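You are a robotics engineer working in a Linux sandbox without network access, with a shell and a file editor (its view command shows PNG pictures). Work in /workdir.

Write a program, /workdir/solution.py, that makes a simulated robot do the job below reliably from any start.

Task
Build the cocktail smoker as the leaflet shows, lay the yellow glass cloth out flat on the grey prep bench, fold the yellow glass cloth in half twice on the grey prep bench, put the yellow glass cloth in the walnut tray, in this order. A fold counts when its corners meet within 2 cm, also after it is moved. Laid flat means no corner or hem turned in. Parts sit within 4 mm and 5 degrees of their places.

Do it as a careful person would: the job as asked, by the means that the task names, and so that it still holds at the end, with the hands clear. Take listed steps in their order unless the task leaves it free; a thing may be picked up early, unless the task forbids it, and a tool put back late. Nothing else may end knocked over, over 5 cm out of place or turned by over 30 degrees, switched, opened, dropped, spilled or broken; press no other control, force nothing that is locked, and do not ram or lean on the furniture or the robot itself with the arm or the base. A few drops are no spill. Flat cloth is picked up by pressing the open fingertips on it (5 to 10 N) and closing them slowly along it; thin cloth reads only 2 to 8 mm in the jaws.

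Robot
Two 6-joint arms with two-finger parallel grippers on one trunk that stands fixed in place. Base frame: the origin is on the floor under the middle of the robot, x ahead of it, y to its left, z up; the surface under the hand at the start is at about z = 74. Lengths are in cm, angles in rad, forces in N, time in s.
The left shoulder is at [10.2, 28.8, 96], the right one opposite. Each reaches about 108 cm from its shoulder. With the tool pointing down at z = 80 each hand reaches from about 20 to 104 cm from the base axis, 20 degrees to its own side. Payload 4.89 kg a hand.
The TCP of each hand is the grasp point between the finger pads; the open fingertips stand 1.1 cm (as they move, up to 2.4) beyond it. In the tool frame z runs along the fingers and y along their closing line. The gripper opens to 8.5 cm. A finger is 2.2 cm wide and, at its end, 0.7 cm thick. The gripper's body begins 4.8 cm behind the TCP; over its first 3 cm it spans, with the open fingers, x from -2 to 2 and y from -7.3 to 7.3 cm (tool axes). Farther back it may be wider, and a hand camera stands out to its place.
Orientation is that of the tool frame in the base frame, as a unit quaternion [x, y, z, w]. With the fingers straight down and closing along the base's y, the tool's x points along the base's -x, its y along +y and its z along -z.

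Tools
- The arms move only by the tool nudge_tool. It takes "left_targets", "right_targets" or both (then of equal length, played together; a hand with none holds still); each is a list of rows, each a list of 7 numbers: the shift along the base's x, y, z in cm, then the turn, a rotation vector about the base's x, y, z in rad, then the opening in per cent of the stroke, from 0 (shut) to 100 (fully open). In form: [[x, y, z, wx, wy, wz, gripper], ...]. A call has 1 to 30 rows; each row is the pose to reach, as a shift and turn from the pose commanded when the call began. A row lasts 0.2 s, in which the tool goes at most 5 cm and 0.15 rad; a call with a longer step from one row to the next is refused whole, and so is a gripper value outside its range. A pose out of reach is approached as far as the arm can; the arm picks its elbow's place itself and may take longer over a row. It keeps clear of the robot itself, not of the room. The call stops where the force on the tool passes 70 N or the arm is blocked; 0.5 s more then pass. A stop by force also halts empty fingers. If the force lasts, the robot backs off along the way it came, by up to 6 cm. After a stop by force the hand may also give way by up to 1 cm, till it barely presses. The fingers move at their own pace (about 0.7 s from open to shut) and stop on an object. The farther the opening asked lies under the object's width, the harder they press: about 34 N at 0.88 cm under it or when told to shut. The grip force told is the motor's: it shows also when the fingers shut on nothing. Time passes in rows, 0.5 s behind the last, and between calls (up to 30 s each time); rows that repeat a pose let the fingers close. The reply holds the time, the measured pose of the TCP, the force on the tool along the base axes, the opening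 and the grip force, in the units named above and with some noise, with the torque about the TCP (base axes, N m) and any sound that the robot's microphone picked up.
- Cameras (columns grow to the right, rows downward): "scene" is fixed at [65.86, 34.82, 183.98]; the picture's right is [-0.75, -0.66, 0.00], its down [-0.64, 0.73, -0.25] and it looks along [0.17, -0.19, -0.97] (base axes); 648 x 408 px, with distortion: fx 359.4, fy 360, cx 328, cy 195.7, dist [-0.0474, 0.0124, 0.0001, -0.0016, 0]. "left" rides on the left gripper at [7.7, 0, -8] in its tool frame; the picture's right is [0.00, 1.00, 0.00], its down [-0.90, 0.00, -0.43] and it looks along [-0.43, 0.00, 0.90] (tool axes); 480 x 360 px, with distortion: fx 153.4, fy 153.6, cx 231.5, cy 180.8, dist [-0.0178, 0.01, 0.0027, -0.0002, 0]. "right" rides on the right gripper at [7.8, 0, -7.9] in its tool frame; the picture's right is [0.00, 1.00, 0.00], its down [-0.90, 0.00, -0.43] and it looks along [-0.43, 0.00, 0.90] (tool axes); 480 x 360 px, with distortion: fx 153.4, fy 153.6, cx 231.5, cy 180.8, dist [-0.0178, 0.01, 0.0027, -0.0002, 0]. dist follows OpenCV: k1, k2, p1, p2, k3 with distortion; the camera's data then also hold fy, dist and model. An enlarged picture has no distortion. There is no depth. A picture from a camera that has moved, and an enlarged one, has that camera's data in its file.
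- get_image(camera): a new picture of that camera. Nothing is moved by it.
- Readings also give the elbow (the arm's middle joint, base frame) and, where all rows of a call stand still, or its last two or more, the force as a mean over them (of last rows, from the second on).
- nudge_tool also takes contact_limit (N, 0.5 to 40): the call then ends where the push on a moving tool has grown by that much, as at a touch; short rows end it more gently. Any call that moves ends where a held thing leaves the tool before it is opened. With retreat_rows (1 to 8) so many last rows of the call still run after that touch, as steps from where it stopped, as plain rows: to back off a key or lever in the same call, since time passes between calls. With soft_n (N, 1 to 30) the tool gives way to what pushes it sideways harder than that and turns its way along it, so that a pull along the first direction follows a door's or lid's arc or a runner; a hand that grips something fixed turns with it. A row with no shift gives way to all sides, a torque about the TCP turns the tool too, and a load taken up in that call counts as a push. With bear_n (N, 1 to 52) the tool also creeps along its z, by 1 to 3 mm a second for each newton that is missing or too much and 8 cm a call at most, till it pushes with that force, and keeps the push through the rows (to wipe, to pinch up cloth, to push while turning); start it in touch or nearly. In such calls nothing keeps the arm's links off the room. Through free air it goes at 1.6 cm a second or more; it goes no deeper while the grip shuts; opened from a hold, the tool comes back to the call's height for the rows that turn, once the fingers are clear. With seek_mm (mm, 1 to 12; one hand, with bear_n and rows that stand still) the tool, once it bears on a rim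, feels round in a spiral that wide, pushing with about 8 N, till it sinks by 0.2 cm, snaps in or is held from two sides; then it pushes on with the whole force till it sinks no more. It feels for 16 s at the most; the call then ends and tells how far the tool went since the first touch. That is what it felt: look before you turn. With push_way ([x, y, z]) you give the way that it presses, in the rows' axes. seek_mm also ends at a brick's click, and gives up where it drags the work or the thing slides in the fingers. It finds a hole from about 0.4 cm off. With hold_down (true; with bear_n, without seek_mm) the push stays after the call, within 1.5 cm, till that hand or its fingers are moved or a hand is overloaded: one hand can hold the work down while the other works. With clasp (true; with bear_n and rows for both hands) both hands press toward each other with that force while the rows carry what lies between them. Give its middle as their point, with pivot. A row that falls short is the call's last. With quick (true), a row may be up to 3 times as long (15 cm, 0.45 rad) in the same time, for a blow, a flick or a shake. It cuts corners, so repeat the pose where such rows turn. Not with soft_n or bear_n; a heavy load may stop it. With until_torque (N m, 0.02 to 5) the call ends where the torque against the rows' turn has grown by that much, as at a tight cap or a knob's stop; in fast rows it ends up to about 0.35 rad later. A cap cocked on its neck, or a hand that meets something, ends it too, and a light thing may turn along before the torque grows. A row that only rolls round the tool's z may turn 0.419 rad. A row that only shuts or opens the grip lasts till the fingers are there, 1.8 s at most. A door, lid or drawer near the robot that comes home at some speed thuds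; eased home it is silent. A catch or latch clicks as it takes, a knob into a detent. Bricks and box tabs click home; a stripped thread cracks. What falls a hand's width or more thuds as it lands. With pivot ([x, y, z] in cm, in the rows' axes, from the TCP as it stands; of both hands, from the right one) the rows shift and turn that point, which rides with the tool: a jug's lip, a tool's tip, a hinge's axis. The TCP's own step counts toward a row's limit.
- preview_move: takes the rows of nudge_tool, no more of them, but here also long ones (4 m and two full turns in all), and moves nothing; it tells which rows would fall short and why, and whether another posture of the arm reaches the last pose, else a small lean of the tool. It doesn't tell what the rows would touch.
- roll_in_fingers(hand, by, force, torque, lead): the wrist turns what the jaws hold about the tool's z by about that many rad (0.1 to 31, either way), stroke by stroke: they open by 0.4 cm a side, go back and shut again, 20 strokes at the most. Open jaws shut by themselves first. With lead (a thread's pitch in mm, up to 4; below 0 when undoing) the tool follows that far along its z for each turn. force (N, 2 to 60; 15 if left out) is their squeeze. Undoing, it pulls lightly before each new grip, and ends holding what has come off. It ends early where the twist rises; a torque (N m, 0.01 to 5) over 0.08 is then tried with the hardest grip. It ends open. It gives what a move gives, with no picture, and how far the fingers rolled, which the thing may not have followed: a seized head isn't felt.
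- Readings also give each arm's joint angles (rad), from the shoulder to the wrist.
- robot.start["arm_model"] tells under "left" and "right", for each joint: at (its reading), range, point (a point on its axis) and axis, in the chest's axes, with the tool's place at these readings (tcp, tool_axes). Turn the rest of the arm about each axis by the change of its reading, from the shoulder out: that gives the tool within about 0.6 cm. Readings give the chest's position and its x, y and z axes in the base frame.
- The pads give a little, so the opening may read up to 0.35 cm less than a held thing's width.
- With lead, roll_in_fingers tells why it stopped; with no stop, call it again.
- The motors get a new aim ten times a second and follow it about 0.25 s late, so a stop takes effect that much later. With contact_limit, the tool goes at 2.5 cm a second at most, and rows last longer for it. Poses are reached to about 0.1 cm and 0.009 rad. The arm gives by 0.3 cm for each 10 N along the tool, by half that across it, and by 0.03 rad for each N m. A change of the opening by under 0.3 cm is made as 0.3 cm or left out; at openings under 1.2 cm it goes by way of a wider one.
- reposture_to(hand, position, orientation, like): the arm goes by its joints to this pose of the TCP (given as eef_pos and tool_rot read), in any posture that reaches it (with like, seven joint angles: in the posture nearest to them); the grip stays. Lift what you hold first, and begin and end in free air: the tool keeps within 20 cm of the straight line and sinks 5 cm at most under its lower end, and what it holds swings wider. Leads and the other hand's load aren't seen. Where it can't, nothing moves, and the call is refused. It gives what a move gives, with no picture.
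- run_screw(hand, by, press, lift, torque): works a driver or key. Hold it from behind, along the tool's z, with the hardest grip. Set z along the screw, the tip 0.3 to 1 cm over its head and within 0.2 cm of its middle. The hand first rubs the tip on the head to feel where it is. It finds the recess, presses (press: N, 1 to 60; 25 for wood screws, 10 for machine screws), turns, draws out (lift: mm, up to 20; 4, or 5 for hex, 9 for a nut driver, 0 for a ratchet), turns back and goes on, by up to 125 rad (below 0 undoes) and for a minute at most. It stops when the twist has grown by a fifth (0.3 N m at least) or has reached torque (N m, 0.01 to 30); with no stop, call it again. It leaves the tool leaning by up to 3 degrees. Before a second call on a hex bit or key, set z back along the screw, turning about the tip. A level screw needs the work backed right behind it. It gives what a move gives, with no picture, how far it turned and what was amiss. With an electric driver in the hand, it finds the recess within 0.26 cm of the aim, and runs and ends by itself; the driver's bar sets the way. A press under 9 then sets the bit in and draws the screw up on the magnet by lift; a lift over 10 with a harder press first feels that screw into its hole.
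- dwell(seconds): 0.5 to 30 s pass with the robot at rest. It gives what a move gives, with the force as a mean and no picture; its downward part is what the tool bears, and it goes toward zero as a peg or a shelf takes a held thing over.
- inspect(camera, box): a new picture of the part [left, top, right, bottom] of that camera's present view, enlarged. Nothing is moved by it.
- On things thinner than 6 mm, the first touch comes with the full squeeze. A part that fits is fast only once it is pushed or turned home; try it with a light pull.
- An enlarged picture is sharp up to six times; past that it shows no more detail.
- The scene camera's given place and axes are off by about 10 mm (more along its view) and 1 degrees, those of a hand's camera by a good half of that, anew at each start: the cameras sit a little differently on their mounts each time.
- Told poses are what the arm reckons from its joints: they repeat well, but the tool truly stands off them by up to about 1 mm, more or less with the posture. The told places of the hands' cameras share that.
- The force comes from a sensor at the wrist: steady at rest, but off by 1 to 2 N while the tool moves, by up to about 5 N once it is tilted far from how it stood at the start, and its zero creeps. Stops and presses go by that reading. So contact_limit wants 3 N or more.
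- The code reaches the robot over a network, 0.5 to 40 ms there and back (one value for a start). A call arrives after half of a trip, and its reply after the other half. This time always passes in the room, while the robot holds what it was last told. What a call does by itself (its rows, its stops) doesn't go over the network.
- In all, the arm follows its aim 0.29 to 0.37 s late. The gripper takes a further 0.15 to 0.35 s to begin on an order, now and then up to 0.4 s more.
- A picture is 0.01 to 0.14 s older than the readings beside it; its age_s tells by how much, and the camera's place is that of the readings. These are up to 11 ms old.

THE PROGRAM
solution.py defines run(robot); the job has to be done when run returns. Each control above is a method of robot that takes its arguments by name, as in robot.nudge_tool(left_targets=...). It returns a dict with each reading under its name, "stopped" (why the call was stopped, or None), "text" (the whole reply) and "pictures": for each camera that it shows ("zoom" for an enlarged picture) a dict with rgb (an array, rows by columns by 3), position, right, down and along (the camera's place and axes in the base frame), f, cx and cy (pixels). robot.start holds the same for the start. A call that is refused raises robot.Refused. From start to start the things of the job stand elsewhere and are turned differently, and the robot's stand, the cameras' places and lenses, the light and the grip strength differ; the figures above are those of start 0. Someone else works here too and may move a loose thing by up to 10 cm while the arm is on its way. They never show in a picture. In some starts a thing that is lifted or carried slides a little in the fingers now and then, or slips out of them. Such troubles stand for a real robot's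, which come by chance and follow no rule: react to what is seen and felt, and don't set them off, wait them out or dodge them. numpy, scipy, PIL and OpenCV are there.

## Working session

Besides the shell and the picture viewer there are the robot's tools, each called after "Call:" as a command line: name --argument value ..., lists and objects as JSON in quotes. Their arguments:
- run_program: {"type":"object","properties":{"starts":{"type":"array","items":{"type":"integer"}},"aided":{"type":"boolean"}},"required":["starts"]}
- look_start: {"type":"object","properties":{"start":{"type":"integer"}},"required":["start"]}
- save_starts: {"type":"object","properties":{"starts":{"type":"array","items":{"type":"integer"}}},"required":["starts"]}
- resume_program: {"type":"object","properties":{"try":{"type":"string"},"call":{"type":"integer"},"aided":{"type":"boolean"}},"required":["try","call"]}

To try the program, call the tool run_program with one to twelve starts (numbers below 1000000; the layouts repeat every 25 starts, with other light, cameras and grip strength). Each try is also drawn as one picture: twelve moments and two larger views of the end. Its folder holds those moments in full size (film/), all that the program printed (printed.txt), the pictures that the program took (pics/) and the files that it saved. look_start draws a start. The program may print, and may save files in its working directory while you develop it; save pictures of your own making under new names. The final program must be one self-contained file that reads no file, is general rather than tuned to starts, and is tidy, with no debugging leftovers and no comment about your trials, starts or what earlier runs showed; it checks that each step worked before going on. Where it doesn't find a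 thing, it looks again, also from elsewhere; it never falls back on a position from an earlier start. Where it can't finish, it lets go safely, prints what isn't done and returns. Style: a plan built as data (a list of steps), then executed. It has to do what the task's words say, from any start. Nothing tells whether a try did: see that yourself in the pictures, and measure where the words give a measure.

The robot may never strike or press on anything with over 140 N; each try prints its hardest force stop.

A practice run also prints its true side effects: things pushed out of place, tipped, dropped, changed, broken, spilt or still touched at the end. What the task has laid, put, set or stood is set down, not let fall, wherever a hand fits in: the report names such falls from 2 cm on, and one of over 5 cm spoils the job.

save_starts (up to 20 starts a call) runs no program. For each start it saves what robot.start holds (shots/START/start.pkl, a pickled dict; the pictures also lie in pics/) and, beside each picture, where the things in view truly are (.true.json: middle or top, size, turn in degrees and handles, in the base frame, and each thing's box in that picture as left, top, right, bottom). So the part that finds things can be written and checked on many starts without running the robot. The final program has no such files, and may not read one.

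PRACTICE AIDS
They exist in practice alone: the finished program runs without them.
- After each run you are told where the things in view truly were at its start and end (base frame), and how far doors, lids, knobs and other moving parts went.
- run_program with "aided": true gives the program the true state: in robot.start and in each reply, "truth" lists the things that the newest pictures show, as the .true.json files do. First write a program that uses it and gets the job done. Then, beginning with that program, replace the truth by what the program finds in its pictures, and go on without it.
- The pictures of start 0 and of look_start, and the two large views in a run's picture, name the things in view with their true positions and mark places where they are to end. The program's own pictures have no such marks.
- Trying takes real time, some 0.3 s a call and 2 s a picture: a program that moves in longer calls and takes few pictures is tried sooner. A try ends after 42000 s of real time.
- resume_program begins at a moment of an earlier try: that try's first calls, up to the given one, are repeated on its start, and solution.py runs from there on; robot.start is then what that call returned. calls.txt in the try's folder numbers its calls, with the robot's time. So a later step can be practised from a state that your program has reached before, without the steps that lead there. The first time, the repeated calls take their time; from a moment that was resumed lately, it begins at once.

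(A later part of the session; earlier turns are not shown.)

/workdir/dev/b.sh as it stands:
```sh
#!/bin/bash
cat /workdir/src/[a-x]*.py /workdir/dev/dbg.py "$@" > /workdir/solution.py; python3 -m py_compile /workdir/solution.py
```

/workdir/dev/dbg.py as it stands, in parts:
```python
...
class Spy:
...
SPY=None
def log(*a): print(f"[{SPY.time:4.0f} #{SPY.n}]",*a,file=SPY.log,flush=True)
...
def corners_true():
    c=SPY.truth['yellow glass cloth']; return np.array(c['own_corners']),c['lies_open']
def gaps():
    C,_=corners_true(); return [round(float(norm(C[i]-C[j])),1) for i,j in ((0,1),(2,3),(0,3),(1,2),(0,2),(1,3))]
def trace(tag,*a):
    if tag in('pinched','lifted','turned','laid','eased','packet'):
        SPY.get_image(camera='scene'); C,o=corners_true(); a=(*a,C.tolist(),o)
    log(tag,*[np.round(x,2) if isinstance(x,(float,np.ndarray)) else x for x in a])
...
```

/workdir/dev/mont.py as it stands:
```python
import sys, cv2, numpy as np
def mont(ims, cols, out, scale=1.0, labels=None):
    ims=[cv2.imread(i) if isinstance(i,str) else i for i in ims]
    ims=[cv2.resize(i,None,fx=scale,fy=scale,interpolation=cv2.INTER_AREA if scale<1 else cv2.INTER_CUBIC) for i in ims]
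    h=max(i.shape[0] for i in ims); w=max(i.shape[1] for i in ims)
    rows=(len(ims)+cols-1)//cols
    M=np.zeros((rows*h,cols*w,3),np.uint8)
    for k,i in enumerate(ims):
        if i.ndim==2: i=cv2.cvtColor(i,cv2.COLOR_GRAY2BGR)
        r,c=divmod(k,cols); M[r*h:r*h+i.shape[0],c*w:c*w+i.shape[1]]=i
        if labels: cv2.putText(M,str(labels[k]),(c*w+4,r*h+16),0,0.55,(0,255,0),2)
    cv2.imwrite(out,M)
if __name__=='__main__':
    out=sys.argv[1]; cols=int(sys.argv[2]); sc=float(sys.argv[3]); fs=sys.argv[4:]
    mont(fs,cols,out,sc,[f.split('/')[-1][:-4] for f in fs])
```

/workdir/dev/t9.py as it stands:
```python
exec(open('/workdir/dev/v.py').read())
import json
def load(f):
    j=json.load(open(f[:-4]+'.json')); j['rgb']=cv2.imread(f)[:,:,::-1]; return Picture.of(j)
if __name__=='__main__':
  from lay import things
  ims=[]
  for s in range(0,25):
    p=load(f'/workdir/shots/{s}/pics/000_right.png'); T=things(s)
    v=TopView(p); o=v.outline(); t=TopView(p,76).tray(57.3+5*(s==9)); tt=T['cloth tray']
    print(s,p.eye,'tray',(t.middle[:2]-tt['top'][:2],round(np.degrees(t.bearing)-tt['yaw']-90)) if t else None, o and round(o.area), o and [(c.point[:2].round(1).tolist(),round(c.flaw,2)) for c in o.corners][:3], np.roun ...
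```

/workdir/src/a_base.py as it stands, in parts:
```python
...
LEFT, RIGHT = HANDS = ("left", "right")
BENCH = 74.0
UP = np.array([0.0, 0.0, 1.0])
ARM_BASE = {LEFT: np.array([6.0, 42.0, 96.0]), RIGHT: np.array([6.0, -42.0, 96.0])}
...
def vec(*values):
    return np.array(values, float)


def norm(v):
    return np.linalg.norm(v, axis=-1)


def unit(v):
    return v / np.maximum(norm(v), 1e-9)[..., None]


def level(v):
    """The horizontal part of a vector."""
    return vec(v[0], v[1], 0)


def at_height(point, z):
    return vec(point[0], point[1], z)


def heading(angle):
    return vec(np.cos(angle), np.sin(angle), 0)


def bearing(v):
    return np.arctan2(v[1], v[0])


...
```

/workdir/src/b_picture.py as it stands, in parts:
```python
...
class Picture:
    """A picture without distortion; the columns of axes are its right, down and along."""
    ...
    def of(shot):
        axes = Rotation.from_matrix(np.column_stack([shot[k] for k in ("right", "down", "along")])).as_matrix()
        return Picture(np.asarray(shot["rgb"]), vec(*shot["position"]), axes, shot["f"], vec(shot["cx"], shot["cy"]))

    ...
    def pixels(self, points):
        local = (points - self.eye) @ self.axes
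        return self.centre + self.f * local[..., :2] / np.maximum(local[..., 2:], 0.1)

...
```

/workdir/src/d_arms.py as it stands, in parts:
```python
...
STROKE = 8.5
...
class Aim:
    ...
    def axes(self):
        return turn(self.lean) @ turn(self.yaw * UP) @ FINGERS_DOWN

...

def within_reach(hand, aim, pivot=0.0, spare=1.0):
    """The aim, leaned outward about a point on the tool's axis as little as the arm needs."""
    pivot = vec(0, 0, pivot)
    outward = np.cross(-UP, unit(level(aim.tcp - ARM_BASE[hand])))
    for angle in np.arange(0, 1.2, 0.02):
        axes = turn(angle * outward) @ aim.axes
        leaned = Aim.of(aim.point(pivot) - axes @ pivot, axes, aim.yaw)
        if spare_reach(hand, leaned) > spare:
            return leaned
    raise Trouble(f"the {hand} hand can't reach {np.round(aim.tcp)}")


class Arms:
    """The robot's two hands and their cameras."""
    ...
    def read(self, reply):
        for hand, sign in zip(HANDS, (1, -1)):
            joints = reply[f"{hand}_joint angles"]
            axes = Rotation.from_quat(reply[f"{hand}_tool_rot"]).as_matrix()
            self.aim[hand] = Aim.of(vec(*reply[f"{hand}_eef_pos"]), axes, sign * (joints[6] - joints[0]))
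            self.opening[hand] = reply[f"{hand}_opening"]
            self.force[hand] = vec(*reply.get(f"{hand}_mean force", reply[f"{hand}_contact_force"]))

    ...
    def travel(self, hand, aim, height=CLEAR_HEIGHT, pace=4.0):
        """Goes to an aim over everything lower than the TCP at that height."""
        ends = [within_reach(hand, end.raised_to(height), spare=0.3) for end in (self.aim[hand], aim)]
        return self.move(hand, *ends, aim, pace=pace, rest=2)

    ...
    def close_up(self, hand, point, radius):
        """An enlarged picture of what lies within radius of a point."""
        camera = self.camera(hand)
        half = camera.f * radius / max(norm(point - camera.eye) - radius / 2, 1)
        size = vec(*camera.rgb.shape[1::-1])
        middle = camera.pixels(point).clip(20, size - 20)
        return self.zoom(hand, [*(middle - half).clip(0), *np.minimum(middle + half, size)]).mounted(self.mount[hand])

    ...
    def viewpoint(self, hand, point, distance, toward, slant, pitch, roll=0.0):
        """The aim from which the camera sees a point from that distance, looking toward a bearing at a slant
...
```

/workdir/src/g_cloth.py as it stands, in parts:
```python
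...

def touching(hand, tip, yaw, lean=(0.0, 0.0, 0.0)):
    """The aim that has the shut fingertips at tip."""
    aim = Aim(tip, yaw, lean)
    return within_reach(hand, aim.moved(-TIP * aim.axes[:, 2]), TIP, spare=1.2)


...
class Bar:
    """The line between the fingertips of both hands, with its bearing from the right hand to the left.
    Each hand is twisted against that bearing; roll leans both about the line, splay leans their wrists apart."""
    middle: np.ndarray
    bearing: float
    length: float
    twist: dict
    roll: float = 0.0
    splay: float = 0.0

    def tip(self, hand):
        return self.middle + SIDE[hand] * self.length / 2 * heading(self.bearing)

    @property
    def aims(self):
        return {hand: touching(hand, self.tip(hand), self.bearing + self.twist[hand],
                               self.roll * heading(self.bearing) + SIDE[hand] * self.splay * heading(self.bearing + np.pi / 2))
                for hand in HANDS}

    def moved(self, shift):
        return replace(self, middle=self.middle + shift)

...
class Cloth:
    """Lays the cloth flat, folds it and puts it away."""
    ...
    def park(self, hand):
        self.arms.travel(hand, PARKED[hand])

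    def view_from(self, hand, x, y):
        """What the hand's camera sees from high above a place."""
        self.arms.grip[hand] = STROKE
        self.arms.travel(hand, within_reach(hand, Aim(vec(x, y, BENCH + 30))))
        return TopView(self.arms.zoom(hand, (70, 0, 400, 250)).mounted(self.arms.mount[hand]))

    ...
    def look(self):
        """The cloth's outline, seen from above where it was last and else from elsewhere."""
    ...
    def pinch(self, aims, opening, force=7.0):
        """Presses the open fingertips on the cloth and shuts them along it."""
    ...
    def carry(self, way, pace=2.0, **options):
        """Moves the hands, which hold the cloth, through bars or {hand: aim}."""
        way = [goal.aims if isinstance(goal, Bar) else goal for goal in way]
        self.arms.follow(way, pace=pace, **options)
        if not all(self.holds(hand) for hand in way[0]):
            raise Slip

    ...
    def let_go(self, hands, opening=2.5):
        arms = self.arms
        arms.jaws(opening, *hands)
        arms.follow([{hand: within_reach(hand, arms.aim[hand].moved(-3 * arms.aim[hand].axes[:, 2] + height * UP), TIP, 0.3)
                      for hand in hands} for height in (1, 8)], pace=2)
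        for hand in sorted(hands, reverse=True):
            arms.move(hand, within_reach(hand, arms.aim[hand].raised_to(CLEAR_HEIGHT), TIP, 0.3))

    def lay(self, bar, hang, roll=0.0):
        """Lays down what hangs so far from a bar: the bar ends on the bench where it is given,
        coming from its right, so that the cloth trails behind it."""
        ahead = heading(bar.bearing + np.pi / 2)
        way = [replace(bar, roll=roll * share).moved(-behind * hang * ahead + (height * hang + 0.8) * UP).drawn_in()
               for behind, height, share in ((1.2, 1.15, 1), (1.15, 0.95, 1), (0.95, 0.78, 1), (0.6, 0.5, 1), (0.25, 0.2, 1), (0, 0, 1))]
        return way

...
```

```bash
cd /workdir; for s in 0 1 2 3 4 5 6 7 8 9 10 11; do echo "== $s $(grep -h -E 'pinched|stretched|STOP|eased' runs/028_start$s/log.txt | sed -E 's/\[\[.*//; s/the commanded.*//' | tr '\n' ' ')"; done; for s in 5 10; do tail -n +4 runs/028_start$s/log.txt | cut -c1-300 | head -5; done; python3 dev/tv.py 4 028_start{0,1,2,3,4,6,7,8}:3 028_start{5,10,9,11}:2
```

```text
== 0 [  52 #14] pinched [0.35]  [  74 #20] pinched [0.28]  [  84 #23] stretched 31.12 [ 0.8 -1.7  0. ] [-0.6  0.7 -0.7] [  85 #24] eased [ 0.82  0.12 -0.08] [-1.03 -1.42  0.16]  
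== 1 [  52 #14] pinched [0.31]  [  70 #20] pinched [0.24]  [  79 #23] stretched 30.73 [ 0.7 -2.7 -1.3] [-0.6  2.3 -0.2] [  80 #24] eased [ 0.61 -1.31 -1.24] [-0.6   0.5  -0.09]  
== 2 [  51 #14] pinched [0.4]  [  72 #20] pinched [0.32]  [  82 #23] stretched 33.84 [ 0.6 -1.2 -0.4] [-0.7  2.2 -0.1] [  84 #24] eased [ 0.44  0.54 -0.19] [-0.2   0.63 -0.32]  
== 3 [  49 #14] pinched [0.32]  [  71 #20] pinched [0.25]  [  80 #23] stretched 33.65 [ 0.3 -3.3 -0.5] [-0.8  1.7  0.8] [  82 #24] eased [ 0.07 -1.38  0.04] [-0.73  0.03  0.71]  
== 4 [  51 #14] pinched [0.29]  [  73 #20] pinched [0.29]  [  82 #23] stretched 33.81 [ 0.9 -2.7 -0.5] [ 0.4  1.8 -0.9] [  84 #24] eased [ 0.72 -0.06 -0.83] [ 0.02 -0.56 -1.66]  
== 5 [  48 #14] pinched [0.17]  [  66 #20] pinched [0.0]  [  66 #21]    STOP stopped in row 3 (left hand): the held thing left the tool;  
== 6 [  51 #14] pinched [0.28]  [  68 #20] pinched [0.25]  [  77 #23] stretched 31.14 [-0.3 -2.   0.2] [-0.1  2.3 -0.2] [  79 #24] eased [-0.28  0.38 -0.21] [-0.13  0.21 -0.19]  
== 7 [  52 #14] pinched [0.36]  [  74 #20] pinched [0.32]  [  84 #23] stretched 31.28 [-0.5 -0.8 -1. ] [-1.8  2.5 -1. ] [  85 #24] eased [ 0.2   0.67 -0.68] [-1.68  0.69 -0.85]  
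== 8 [  51 #14] pinched [0.27]  [  72 #20] pinched [0.27]  [  82 #23] stretched 35.29 [ 0.1 -1.7 -1.2] [-1.6 -0.8  0. ] [  84 #24] eased [ 1.27  0.23 -0.77] [-0.38 -0.8  -0.19]  
== 9 [  53 #14] pinched [0.27]  [  76 #20] pinched [0.23]  [  85 #23] stretched 34.02 [-0.4 -2.5 -0.2] [-0.5  2.9  0.3] [  87 #24] eased [-0.69 -0.47 -0.37] [-1.01  0.84 -0.77]  [  92 #25]    STOP stopped in row 21 (left hand): the held thing left the tool;  
== 10 [  52 #14] pinched [0.21]  [  74 #20] pinched [0.1]  
== 11 [  53 #14] pinched [0.23]  [  75 #20] pinched [0.2]  [  85 #23] stretched 34.17 [ 0.6 -2.1  1.1] [-0.6  2.4  0.9] [  86 #24] eased [0.5  0.15 0.49] [-0.47 -0.1   0.81]  [  90 #25]    STOP stopped in row 15 (left hand): the held thing left the tool;  
[  35 #10] look area 362 box [81.32 10.  ] 0.95 [21.98 21.13] [([70.1, 4.2], 2.34), ([75.7, 0.1], 3.51), ([94.8, 12.1], 3.63)] TRUE [[84.1, 0.0, 74.1], [72.7, 7.8, 74.4], [70.1, 4.4, 74.4], [95.0, 12.1, 74.1]] 0.34 [13.8, 26.1, 16.3, 4.3, 14.7, 22.7]
[  48 #14] pinched [0.17] [[84.1, 0.0, 74.1], [72.4, 8.3, 74.1], [70.6, 5.8, 74.0], [94.9, 13.0, 74.1]] 0.33
[  57 #17] look area 541 box [ 84.82 -14.02] -1.17 [43.69 19.71] [([67.3, 2.0], 0.68), ([91.6, -35.0], 3.4), ([89.1, -16.1], 8.45), ([88.0, 4.0], 8.91)] TRUE [[87.5, -0.2, 74.1], [76.5, -16.5, 74.1], [77.1, -20.0, 88.6], [67.4, 2.0, 74.1]] 0.38 [19.7, 28.1, 20.2, 14.9, 26.7, 20.6]
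[  66 #20] pinched [0.0] [[87.6, 0.2, 74.1], [76.5, -16.6, 74.1], [77.0, -20.0, 88.6], [68.0, 1.6, 74.1]] 0.38
[  66 #21]    STOP stopped in row 3 (left hand): the held thing left the tool; the commanded pose is now the measured one
[  36 #10] look area 361 box [81.23 14.9 ] 0.95 [21.9  21.08] [([70.1, 9.0], 1.9), ([94.8, 17.0], 3.63), ([75.7, 5.0], 3.9)] TRUE [[84.1, 5.0, 74.1], [72.7, 12.8, 74.4], [70.1, 9.4, 74.4], [95.0, 17.1, 74.1]] 0.34 [13.8, 26.1, 16.3, 4.3, 14.7, 22.7]
[  52 #14] pinched [0.21] [[84.1, 5.0, 74.1], [72.5, 12.1, 74.4], [70.1, 10.6, 74.1], [94.9, 17.7, 74.1]] 0.33
[  62 #17] look area 578 box [ 84.63 -12.67] -1.20 [47.42 19.69] [([66.9, 5.4], 0.99), ([91.3, -35.7], 4.41), ([87.4, 7.6], 9.06)] TRUE [[86.7, 3.5, 74.1], [77.3, -16.7, 74.8], [78.0, -18.5, 89.6], [67.0, 5.5, 74.1]] 0.4 [22.3, 30.6, 19.8, 14.9, 28.3, 24.5]
[  74 #20] pinched [0.1] [[86.4, 3.9, 74.1], [77.3, -16.7, 74.8], [78.0, -18.5, 89.6], [67.8, 4.4, 74.0]] 0.39
[  75 #21] Traceback (most recent call last):
```

View /workdir/view/a.png

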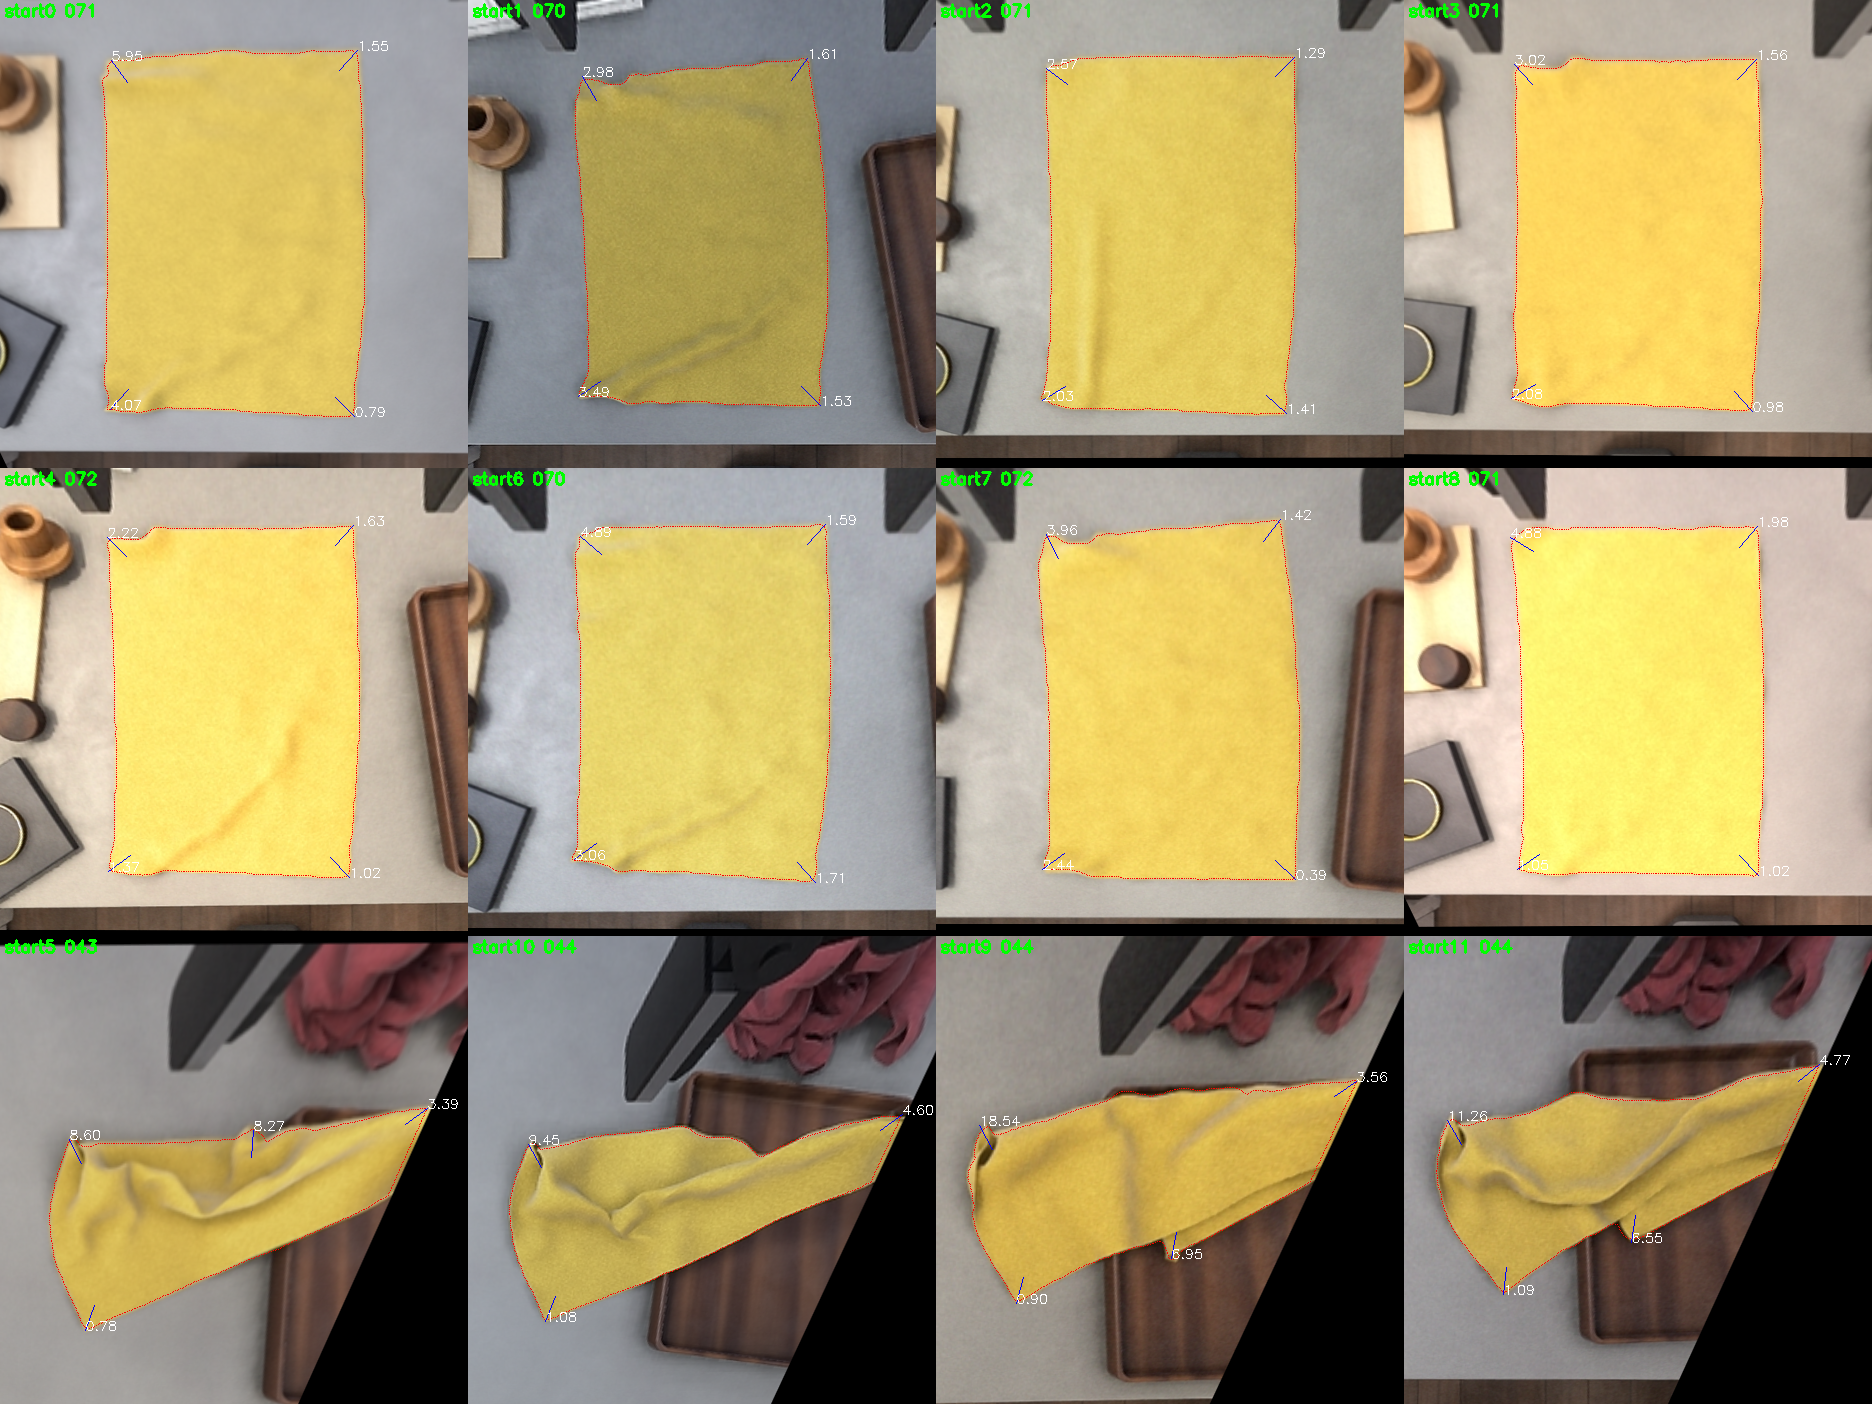

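```bash
cd /workdir; tail -4 runs/028_start8/calls.txt | cut -c1-200; cat > dev/r4.py <<'EOF'

def truth():
    SPY.get_image(camera='scene'); return corners_true()[0]
def begin(robot):
    global SPY
    robot=SPY=Spy(robot)
    arms=Arms(robot); cloth=Cloth(arms); cloth.edge=57.3
    return arms,cloth
def side(arms,bar):
    SPY.inspect(camera='scene',box=[int(x) for x in (*(Picture.of(SPY.get_image(camera='scene')['pictures']['scene']).pixels(bar.middle)+vec(-90,-70)),*(Picture.of(SPY.last['pictures']['scene']).pixels(bar.middle)+vec(90,70)))])
def fold1(arms,cloth,opening,inset=1.5,roll=0.0,bias=0.0):
    C=truth(); far=C[np.argsort(-C[:,0])[:2]].mean(0); near=C[np.argsort(C[:,0])[:2]].mean(0)
    d=unit(level(far-near)); bar=Bar(at_height((far+near)/2+bias*vec(0,1,0),BENCH),bearing(d),norm(far-near)-2*inset,{LEFT:0,RIGHT:0})
    cloth.pinch(bar.aims,opening)
    hang=(27.5-opening)/2; bar=replace(bar,length=bar.length+0.3)
    lifted=bar.moved((hang+5)*UP); cloth.carry([lifted]); trace('lifted')
    way=cloth.lay(replace(bar,middle=at_height(bar.middle+vec(0,7,0),BENCH)),hang,-roll)
    way[0]=way[0].moved((lifted.middle[2]-way[0].middle[2])*UP)
    cloth.carry(way[:1]); trace('turned'); cloth.carry(way[1:],pace=1.5); trace('laid'); side(arms,way[-1])
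    cloth.let_go(HANDS,2.0); cloth.park(RIGHT); cloth.look(); trace('packet',gaps())
def run(robot):
    try:
        arms,cloth=begin(robot)
        fold1(arms,cloth,4.7); print(gaps())
    except Exception as e: print('TROUBLE',repr(e)); log(traceback.format_exc())
EOF
dev/b.sh dev/r4.py
```

```text
54 104.3 s nudge_tool
55 108.8 s nudge_tool
56 113.6 s nudge_tool
57 113.7 s inspect
```

Call:
resume_program --try "runs/028_start8" --call 57 --aided true

```text
start 8: the program ran to its end; ended at 132 s after 9 calls; force stops 0; side effects: glass cloth is still touched; picture: runs/029_start8/film.png
truly, at the start (base frame, cm): serving slate middle [66.8, 35.5, 75.1], turned 20.0 degrees; small rocks glass middle [95.2, 54.0, 77.8], turned 26.0 degrees; oak smoker top middle [95.3, 35.2, 77.0], turned -61.0 degrees; steel burner cup middle [82.1, 46.2, 76.2], turned 39.0 degrees; dark smoker lid middle [82.3, 31.8, 75.9], turned 37.0 degrees; yellow glass cloth middle [81.9, 3.7, 76.0], its own corners [[84.1, -5.0, 74.1], [72.7, 2.8, 74.4], [70.1, -0.6, 74.4], [95.0, 7.1, 74.1]], 34% lying open; grey prep bench top [96.8, 7.3, 74.0], turned -90.0 degrees; cloth tray top [78.0, -30.0, 74.6], turned -97.0 degrees; walnut tray middle [78.0, -30.0, 75.3], turned -97.0 degrees
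truly, at the end (base frame, cm): serving slate middle [66.8, 35.5, 75.1], turned 20.0 degrees; small rocks glass middle [95.2, 54.0, 77.8], turned 26.0 degrees; oak smoker top middle [95.3, 35.2, 77.0], turned -61.0 degrees; steel burner cup middle [82.1, 46.2, 76.2], turned 39.0 degrees; dark smoker lid middle [82.3, 31.8, 75.9], turned 37.0 degrees; yellow glass cloth middle [78.6, 10.2, 74.4], its own corners [[97.5, -4.3, 74.1], [58.1, -0.2, 74.1], [59.4, 22.2, 74.4], [98.2, 22.3, 74.1]], 94% lying open; grey prep bench top [96.8, 7.3, 74.0], turned -90.0 degrees; cloth tray top [78.0, -30.0, 74.6], turned -97.0 degrees; smoker board middle [88.7, 38.5, 74.4], turned -86.0 degrees; smoker leaflet middle [120.1, 43.5, 87.3], turned -85.0 degrees; walnut tray middle [78.0, -30.0, 75.3], turned -97.0 degrees
TROUBLE Slip()
```

```bash
cd /workdir; cat runs/029_start8/log.txt | cut -c1-250 | head; cat runs/029_start8/calls.txt | tail -12; ls runs/029_start8/pics | tail -4; grep -h -E "pinch|lift|fold" runs/01[3-9]_start0/printed.txt runs/02[0-3]_start0/printed.txt 2>/dev/null | cut -c1-200 | head -30
```

```text
[ 131 #4] pinched [0.0, 0.27] [[97.6, -4.2, 74.1], [58.3, -0.3, 74.1], [59.5, 22.7, 74.4], [98.4, 21.7, 74.1]] 0.94
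[ 132 #5]    STOP stopped in row 3 (left hand): the held thing left the tool; the commanded pose is now the measured one
[ 132 #5] Traceback (most recent call last):
  File "solution.py", line 1298, in run
    fold1(arms,cloth,4.7); print(gaps())
    ~~~~~^^^^^^^^^^^^^^^^
  File "solution.py", line 1288, in fold1
    cloth.pinch(bar.aims,opening)
    ~~~~~~~~~~~^^^^^^^^^^^^^^^^^^
  File "solution.py", line 1091, in pinch
55 108.8 s nudge_tool
56 113.6 s nudge_tool
57 113.7 s inspect
58 113.7 s get_image
59 113.7 s get_image
60 113.7 s get_image
61 117.4 s nudge_tool
62 122.0 s nudge_tool
63 123.5 s nudge_tool
64 131.2 s nudge_tool
65 131.2 s get_image
66 132.2 s nudge_tool
076_scene.json
076_scene.png
083_scene.json
083_scene.png
[   47s sim 132.8] pinch left p=[64.13 16.4  76.48] F=[-0.8, -2.6, 6.8] open=0.47 ff=5.0 stop=None
[   47s sim 132.8] pinch right p=[61.73 -5.27 76.5 ] F=[-0.9, 2.5, 5.9] open=0.33 ff=5.9 stop=None
[   35s sim 134.0] pinch left p=[82.63 16.1  76.46] F=[1.2, -0.1, 7.0] open=0.35 ff=4.8 stop=None
[   35s sim 134.0] pinch right p=[80.26 -8.62 76.48] F=[-1.9, -1.0, 9.1] open=0.33 ff=4.0 stop=None
[   27s sim 166.1] pinch left p=[77.83  3.97 76.55] F=[-1.2, 0.2, 6.1] open=0.25 ff=33.7 stop=None
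[   27s sim 166.1] pinch right p=[60.49  5.38 76.63] F=[-0.3, 0.7, 7.5] open=0.33 ff=33.8 stop=None
```

```bash
cd /workdir; python3 - <<'EOF'
s=open('src/d_arms.py').read()
s=s.replace('''def within_reach(hand, aim, pivot=0.0, spare=1.0):
    """The aim, leaned outward about a point on the tool's axis as little as the arm needs."""
    pivot = vec(0, 0, pivot)
    outward = np.cross(-UP, unit(level(aim.tcp - ARM_BASE[hand])))
    for angle in np.arange(0, 1.2, 0.02):''','''def within_reach(hand, aim, pivot=0.0, spare=1.0, level_jaws=False):
    """The aim, leaned outward about a point on the tool's axis as little as the arm needs;
    with level_jaws only about the jaws' closing line."""
    pivot = vec(0, 0, pivot)
    outward = np.cross(-UP, unit(level(aim.tcp - ARM_BASE[hand])))
    if level_jaws:
        outward = aim.axes[:, 1] * np.sign(aim.axes[:, 1] @ outward)
    for angle in np.arange(0, 0.8 if level_jaws else 1.2, 0.02):''')
open('src/d_arms.py','w').write(s)
s=open('src/g_cloth.py').read()
s=s.replace('''def touching(hand, tip, yaw, lean=(0.0, 0.0, 0.0)):''','''def touching(hand, tip, yaw, lean=(0.0, 0.0, 0.0), level_jaws=False):''').replace("TIP, spare=1.2)","TIP, 1.2, level_jaws)")
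s=s.replace("    splay: float = 0.0\n","    splay: float = 0.0\n    level_jaws: bool = False\n").replace("heading(self.bearing + np.pi / 2))\n                for hand","heading(self.bearing + np.pi / 2), self.level_jaws)\n                for hand")
open('src/g_cloth.py','w').write(s)
s=open('dev/r4.py').read().replace("cloth.pinch(bar.aims,opening)","cloth.pinch(replace(bar,level_jaws=True).aims,opening)")
open('dev/r4.py','w').write(s)
EOF
dev/b.sh dev/r4.py
```

```text
(no output)
```

Call:
resume_program --try "runs/028_start8" --call 57 --aided true

```text
start 8: the program ran to its end; ended at 158 s after 26 calls; force stops 0; side effects: none; picture: runs/030_start8/film.png
truly, at the start (base frame, cm): serving slate middle [66.8, 35.5, 75.1], turned 20.0 degrees; small rocks glass middle [95.2, 54.0, 77.8], turned 26.0 degrees; oak smoker top middle [95.3, 35.2, 77.0], turned -61.0 degrees; steel burner cup middle [82.1, 46.2, 76.2], turned 39.0 degrees; dark smoker lid middle [82.3, 31.8, 75.9], turned 37.0 degrees; yellow glass cloth middle [81.9, 3.7, 76.0], its own corners [[84.1, -5.0, 74.1], [72.7, 2.8, 74.4], [70.1, -0.6, 74.4], [95.0, 7.1, 74.1]], 34% lying open; grey prep bench top [96.8, 7.3, 74.0], turned -90.0 degrees; cloth tray top [78.0, -30.0, 74.6], turned -97.0 degrees; walnut tray middle [78.0, -30.0, 75.3], turned -97.0 degrees
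truly, at the end (base frame, cm): serving slate middle [66.8, 35.5, 75.1], turned 20.0 degrees; small rocks glass middle [95.2, 54.0, 77.8], turned 26.0 degrees; oak smoker top middle [95.3, 35.2, 77.0], turned -61.0 degrees; steel burner cup middle [82.1, 46.2, 76.2], turned 39.0 degrees; dark smoker lid middle [82.3, 31.8, 75.9], turned 37.0 degrees; yellow glass cloth middle [78.8, 12.3, 74.3], its own corners [[98.4, 5.5, 75.0], [59.1, 5.8, 74.3], [59.4, 6.6, 74.1], [98.3, 7.4, 75.4]], 51% lying open; grey prep bench top [96.8, 7.3, 74.0], turned -90.0 degrees; cloth tray top [78.0, -30.0, 74.6], turned -97.0 degrees; walnut tray middle [78.0, -30.0, 75.3], turned -97.0 degrees; small white bowl middle [65.3, -57.2, 75.4], turned 180.0 degrees; cedar block middle [78.3, -64.2, 78.9], turned -90.0 degrees; smoker board middle [88.7, 38.5, 74.4], turned -86.0 degrees
[39.3, 38.9, 1.9, 0.9, 39.0, 39.2]
```

```bash
cd /workdir; cat runs/030_start8/log.txt | cut -c1-250 | head; ls runs/030_start8/pics | grep zoom.png
```

```text
[ 132 #4] pinched [0.24, 0.27] [[98.8, -0.9, 74.1], [59.2, -0.6, 74.1], [59.5, 22.7, 74.4], [98.4, 21.8, 74.1]] 0.89
[ 136 #6] lifted [[98.7, 9.3, 78.2], [59.1, 10.4, 78.3], [59.6, 12.0, 78.6], [98.4, 11.0, 79.1]] 0.12
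[ 138 #7] turned [[98.7, 2.5, 78.3], [59.2, 4.3, 78.3], [59.6, 6.1, 78.7], [98.4, 4.4, 79.3]] 0.12
[ 142 #8] laid [[98.5, 5.6, 75.2], [59.0, 5.9, 74.3], [59.4, 6.7, 74.1], [98.4, 7.5, 75.4]] 0.5
[ 157 #15] look area 538 box [79.4  12.15] -0.00 [40.04 14.07] [([59.7, 5.6], 0.6), ([99.0, 5.3], 1.65), ([99.6, 19.1], 3.03), ([59.4, 19.2], 3.54)] TRUE [[98.4, 5.5, 75.0], [59.1, 5.8, 74.3], [59.4, 6.6, 74.1], [98.3, 7.4, 75.4]] 0.51 [39.3, 38.9, 1
[ 157 #15] packet [39.3, 38.9, 1.9, 0.9, 39.0, 39.2] [[98.4, 5.5, 75.0], [59.1, 5.8, 74.3], [59.4, 6.6, 74.1], [98.3, 7.4, 75.4]] 0.51
074_zoom.png
093_zoom.png
102_zoom.png
```

```bash
cd /workdir; python3 dev/mont.py view/a.png 2 1.5 runs/030_start8/pics/093_zoom.png runs/030_start8/pics/102_zoom.png
```

```text
(no output)
```

View /workdir/view/a.png

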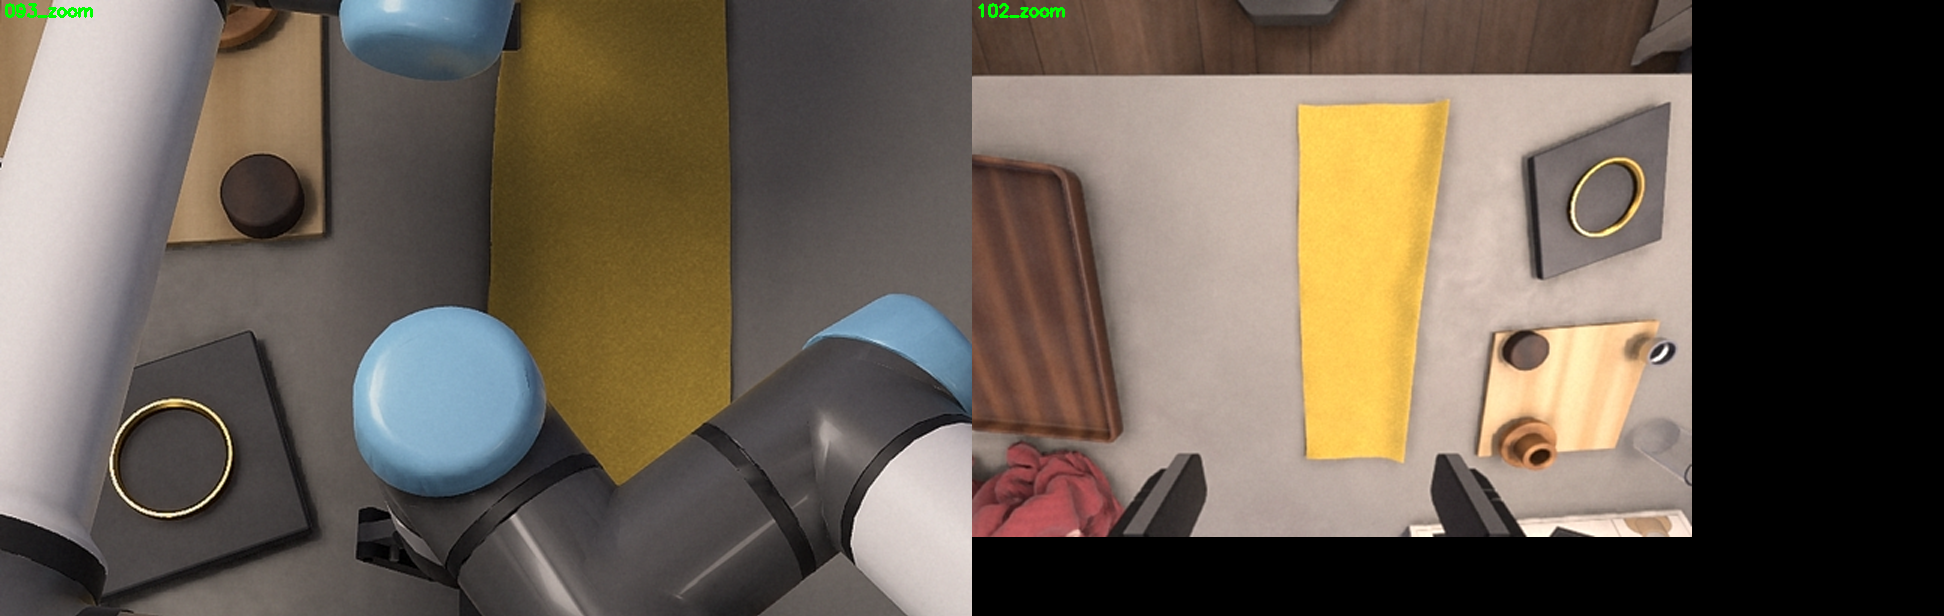

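```bash
cd /workdir; tail -1 runs/030_start8/calls.txt; python3 - <<'EOF'
s=open('dev/r4.py').read()
s=s[:s.index("def run(robot)")]
open('dev/r4.py','w').write(s)
EOF
cat > dev/r5.py <<'EOF'
def peek(arms,hand,p,toward,rad=6,slant=1.0,pitch=0.5):
    arms.grip[hand]=STROKE
    arms.travel(hand,arms.viewpoint(hand,p,20,toward,slant,pitch),BENCH+12); arms.close_up(hand,p,rad)
def fold2(arms,cloth,opening,hand=RIGHT,roll=0.0,bias=0.0,inset=6.5):
    C=truth(); far=C[np.argsort(-C[:,0])[:2]].mean(0); near=C[np.argsort(C[:,0])[:2]].mean(0)
    d=unit(level(far-near)); n=np.cross(UP,d); tip=at_height((far+near)/2+inset*n+bias*d,BENCH); yaw=bearing(d)+np.pi/2
    cloth.pinch({hand:touching(hand,tip,yaw)},opening)
    hang=(40-opening)/2
    cloth.carry([{hand:touching(hand,tip+(hang+5)*UP,yaw)}]); trace('lifted')
    end=tip+vec(-10,0,0); ahead=vec(-1,0,0)
    way=[{hand:touching(hand,end-b*hang*ahead+(h*hang+0.8)*UP,yaw,roll*vec(0,-1,0))} for b,h in ((1.2,1.15),(1.15,.95),(.95,.78),(.6,.5),(.25,.2),(0,0))]
    cloth.carry(way[:1]); trace('turned'); cloth.carry(way[1:],pace=1.5); trace('laid')
    cloth.let_go([hand],2.0); cloth.park(RIGHT); cloth.look(); trace('packet',gaps())
def run(robot):
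    try:
        arms,cloth=begin(robot); C=truth()
        peek(arms,LEFT,C[0],0.3); cloth.park(LEFT)
        fold2(arms,cloth,4.7); print(gaps())
        C=truth(); peek(arms,LEFT,C[0],0.9,9,0.9,0.3)
    except Exception as e: print('TROUBLE',repr(e)); log(traceback.format_exc())
EOF
dev/b.sh dev/r4.py dev/r5.py
```

```text
83 157.5 s get_image
```

Call:
resume_program --try "runs/030_start8" --call 83 --aided true

```text
start 8: the program ran to its end; ended at 208 s after 29 calls; force stops 0; side effects: none; picture: runs/031_start8/film.png
truly, at the start (base frame, cm): serving slate middle [66.8, 35.5, 75.1], turned 20.0 degrees; small rocks glass middle [95.2, 54.0, 77.8], turned 26.0 degrees; oak smoker top middle [95.3, 35.2, 77.0], turned -61.0 degrees; steel burner cup middle [82.1, 46.2, 76.2], turned 39.0 degrees; dark smoker lid middle [82.3, 31.8, 75.9], turned 37.0 degrees; yellow glass cloth middle [81.9, 3.7, 76.0], its own corners [[84.1, -5.0, 74.1], [72.7, 2.8, 74.4], [70.1, -0.6, 74.4], [95.0, 7.1, 74.1]], 34% lying open; grey prep bench top [96.8, 7.3, 74.0], turned -90.0 degrees; cloth tray top [78.0, -30.0, 74.6], turned -97.0 degrees; walnut tray middle [78.0, -30.0, 75.3], turned -97.0 degrees
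truly, at the end (base frame, cm): serving slate middle [66.8, 35.5, 75.1], turned 20.0 degrees; small rocks glass middle [95.2, 54.0, 77.8], turned 26.0 degrees; oak smoker top middle [95.3, 35.2, 77.0], turned -61.0 degrees; steel burner cup middle [82.1, 46.2, 76.2], turned 39.0 degrees; dark smoker lid middle [82.3, 31.8, 75.9], turned 37.0 degrees; yellow glass cloth middle [76.7, 13.6, 74.6], its own corners [[87.3, 7.0, 74.4], [85.7, 10.0, 74.1], [85.9, 9.4, 74.2], [87.3, 9.2, 75.1]], 28% lying open; grey prep bench top [96.8, 7.3, 74.0], turned -90.0 degrees; cloth tray top [78.0, -30.0, 74.6], turned -97.0 degrees; walnut tray middle [78.0, -30.0, 75.3], turned -97.0 degrees; small white bowl middle [65.3, -57.2, 75.4], turned 180.0 degrees; smoker board middle [88.7, 38.5, 74.4], turned -86.0 degrees; cedar block middle [78.3, -64.2, 78.9], turned -90.0 degrees; red t-shirt middle [107.9, -33.2, 78.2], its own corners (two of the hem, then the upper outer ends) [[95.6, -33.4, 74.4], [109.4, -31.2, 74.1], [98.7, -45.8, 74.2], [100.6, -27.1, 74.1]], the middle of its top edge [120.8, -36.2, 74.4], 13% lying open
[3.4, 1.7, 2.3, 0.6, 2.8, 2.0]
```

```bash
cd /workdir; cat runs/031_start8/log.txt | cut -c1-250 | head; python3 dev/mont.py view/a.png 3 1.3 $(ls runs/031_start8/pics/*zoom.png | tail -3)
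```

```text
[ 179 #5] pinched [0.37] [[96.7, 5.9, 75.1], [61.0, 6.1, 74.3], [61.4, 6.9, 74.1], [96.7, 7.7, 75.4]] 0.46
[ 183 #7] lifted [[79.2, 7.9, 78.3], [76.7, 10.1, 78.0], [78.1, 9.8, 78.1], [79.0, 10.5, 77.9]] 0.09
[ 185 #8] turned [[90.8, 9.9, 76.5], [88.1, 11.6, 75.9], [88.9, 10.9, 76.4], [89.8, 12.1, 76.4]] 0.09
[ 191 #9] laid [[87.3, 7.0, 74.5], [85.7, 10.0, 74.1], [85.9, 9.4, 74.2], [87.2, 9.2, 75.1]] 0.26
[ 205 #15] look area 285 box [77.81 13.47] 0.08 [20.79 15.03] [([68.2, 5.4], 1.27), ([87.5, 6.8], 1.81), ([67.2, 19.3], 1.88), ([87.8, 20.4], 5.6)] TRUE [[87.3, 7.0, 74.4], [85.7, 10.0, 74.1], [85.9, 9.4, 74.2], [87.3, 9.2, 75.1]] 0.28 [3.4, 1.7, 2.3
[ 205 #15] packet [3.4, 1.7, 2.3, 0.6, 2.8, 2.0] [[87.3, 7.0, 74.4], [85.7, 10.0, 74.1], [85.9, 9.4, 74.2], [87.3, 9.2, 75.1]] 0.28
```

View /workdir/view/a.png

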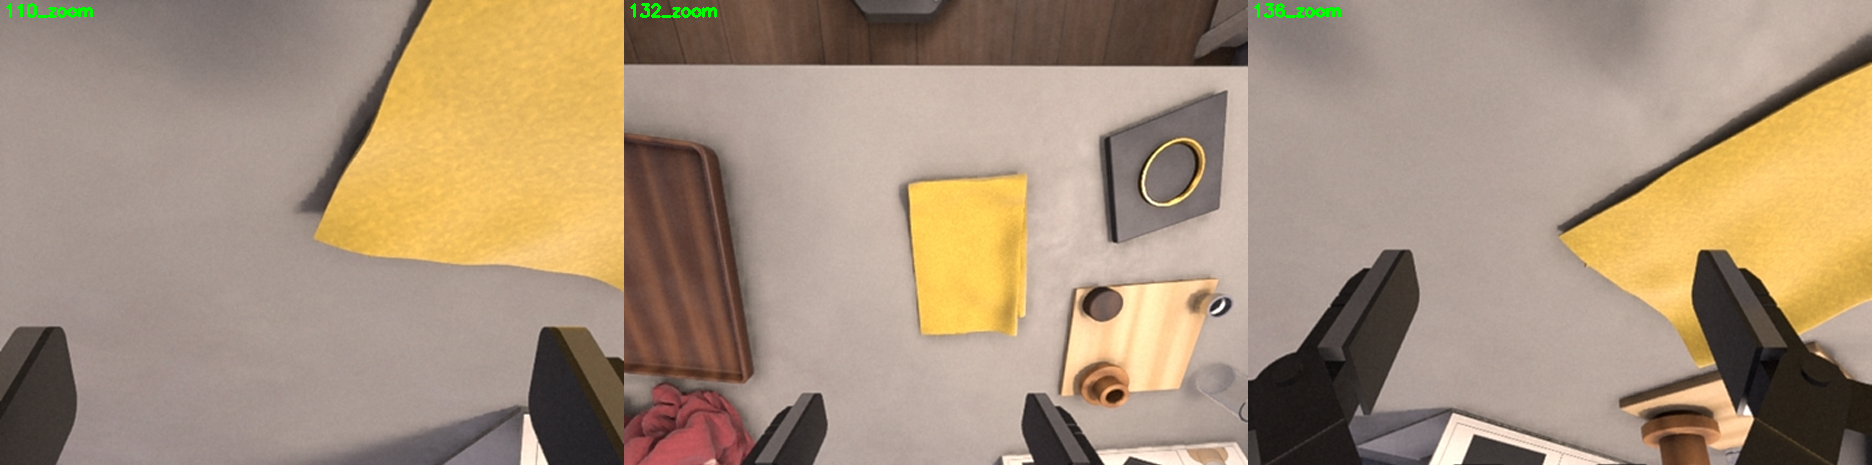

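```bash
cd /workdir; tail -1 runs/031_start8/calls.txt; cat > dev/r6.py <<'EOF'
def run(robot):
    try:
        arms,cloth=begin(robot); cloth.park(LEFT); C=truth(); T=vec(*SPY.truth['cloth tray']['top'])
        op=5.2; tip=vec(86.4-op/2,12.5,BENCH); yaw=np.pi/2+0.08; hand=RIGHT
        cloth.pinch({hand:touching(hand,tip,yaw,level_jaws=True)},op)
        hang=20-op
        cloth.carry([{hand:touching(hand,tip+vec(-b*hang,0,h*hang),yaw)} for b,h in((0.2,0.5),(0.6,0.9),(0.9,1.5))],1.5); trace('lifted')
        ahead=heading(np.radians(-7)); end=T+(10-op+1)*ahead; yaw=np.pi/2+np.radians(-7)
        way=[{hand:touching(hand,end-b*hang*ahead+(h*hang+0.8)*UP,yaw)} for b,h in ((1.2,1.45),(1.15,.95),(.95,.78),(.6,.5),(.25,.2),(0,0))]
        cloth.carry(way[:1],2.5); trace('turned'); cloth.carry(way[1:],pace=1.5); trace('laid')
        cloth.let_go([hand],op); cloth.view_from(RIGHT,75,-30); trace('packet',gaps()); print(gaps())
        arms.close_up(RIGHT,T,18)
    except Exception as e: print('TROUBLE',repr(e)); log(traceback.format_exc())
EOF
dev/b.sh dev/r4.py dev/r6.py
```

```text
112 208.0 s inspect
```

Call:
resume_program --try "runs/031_start8" --call 112 --aided true

```text
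start 8: the program ran to its end; ended at 249 s after 22 calls; force stops 0; side effects: none; picture: runs/032_start8/film.png
truly, at the start (base frame, cm): serving slate middle [66.8, 35.5, 75.1], turned 20.0 degrees; small rocks glass middle [95.2, 54.0, 77.8], turned 26.0 degrees; oak smoker top middle [95.3, 35.2, 77.0], turned -61.0 degrees; steel burner cup middle [82.1, 46.2, 76.2], turned 39.0 degrees; dark smoker lid middle [82.3, 31.8, 75.9], turned 37.0 degrees; yellow glass cloth middle [81.9, 3.7, 76.0], its own corners [[84.1, -5.0, 74.1], [72.7, 2.8, 74.4], [70.1, -0.6, 74.4], [95.0, 7.1, 74.1]], 34% lying open; grey prep bench top [96.8, 7.3, 74.0], turned -90.0 degrees; cloth tray top [78.0, -30.0, 74.6], turned -97.0 degrees; walnut tray middle [78.0, -30.0, 75.3], turned -97.0 degrees
truly, at the end (base frame, cm): serving slate middle [66.8, 35.5, 75.1], turned 20.0 degrees; small rocks glass middle [95.2, 54.0, 77.8], turned 26.0 degrees; oak smoker top middle [95.3, 35.2, 77.0], turned -61.0 degrees; steel burner cup middle [82.1, 46.2, 76.2], turned 39.0 degrees; dark smoker lid middle [82.3, 31.8, 75.9], turned 37.0 degrees; yellow glass cloth middle [77.9, -28.8, 75.2], its own corners [[87.3, -36.1, 76.1], [85.3, -33.4, 74.7], [85.9, -33.8, 74.7], [87.1, -34.8, 75.3]], 27% lying open; grey prep bench top [96.8, 7.3, 74.0], turned -90.0 degrees; cloth tray top [78.0, -30.0, 74.6], turned -97.0 degrees; walnut tray middle [78.0, -30.0, 75.3], turned -97.0 degrees; smoker board middle [88.7, 38.5, 74.4], turned -86.0 degrees; small white bowl middle [65.3, -57.2, 75.4], turned 180.0 degrees; red t-shirt middle [107.9, -33.2, 78.2], its own corners (two of the hem, then the upper outer ends) [[95.6, -33.4, 74.4], [109.4, -31.2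, 74.1], [98.7, -45.8, 74.2], [100.6, -27.1, 74.1]], the middle of its top edge [120.8, -36.2, 74.4], 13% lying open; cedar block middle [78.3, -64.2, 78.9], turned -90.0 degrees
[3.6, 1.7, 1.5, 0.7, 3.0, 2.4]
```

```bash
cd /workdir; cat runs/032_start8/log.txt | cut -c1-250 | head; python3 dev/mont.py view/a.png 2 1.3 $(ls runs/032_start8/pics/*zoom.png | tail -2)
```

```text
[ 223 #4] pinched [0.68] [[86.2, 8.8, 75.0], [84.2, 11.1, 74.0], [84.3, 10.5, 74.1], [85.3, 9.3, 75.1]] 0.25
[ 229 #6] lifted [[72.7, 9.4, 97.1], [70.6, 11.0, 96.0], [70.8, 10.4, 96.3], [72.3, 9.8, 96.5]] 0.09
[ 233 #7] turned [[67.7, -32.0, 97.8], [66.0, -30.1, 96.7], [66.0, -30.7, 97.0], [67.4, -31.6, 97.1]] 0.1
[ 238 #8] laid [[85.3, -34.3, 76.5], [83.6, -32.3, 75.0], [83.6, -32.9, 75.5], [84.9, -33.9, 75.9]] 0.24
[ 249 #12] packet [3.6, 1.7, 1.5, 0.7, 3.0, 2.4] [[87.3, -36.1, 76.1], [85.3, -33.4, 74.7], [85.9, -33.8, 74.7], [87.1, -34.8, 75.3]] 0.27
```

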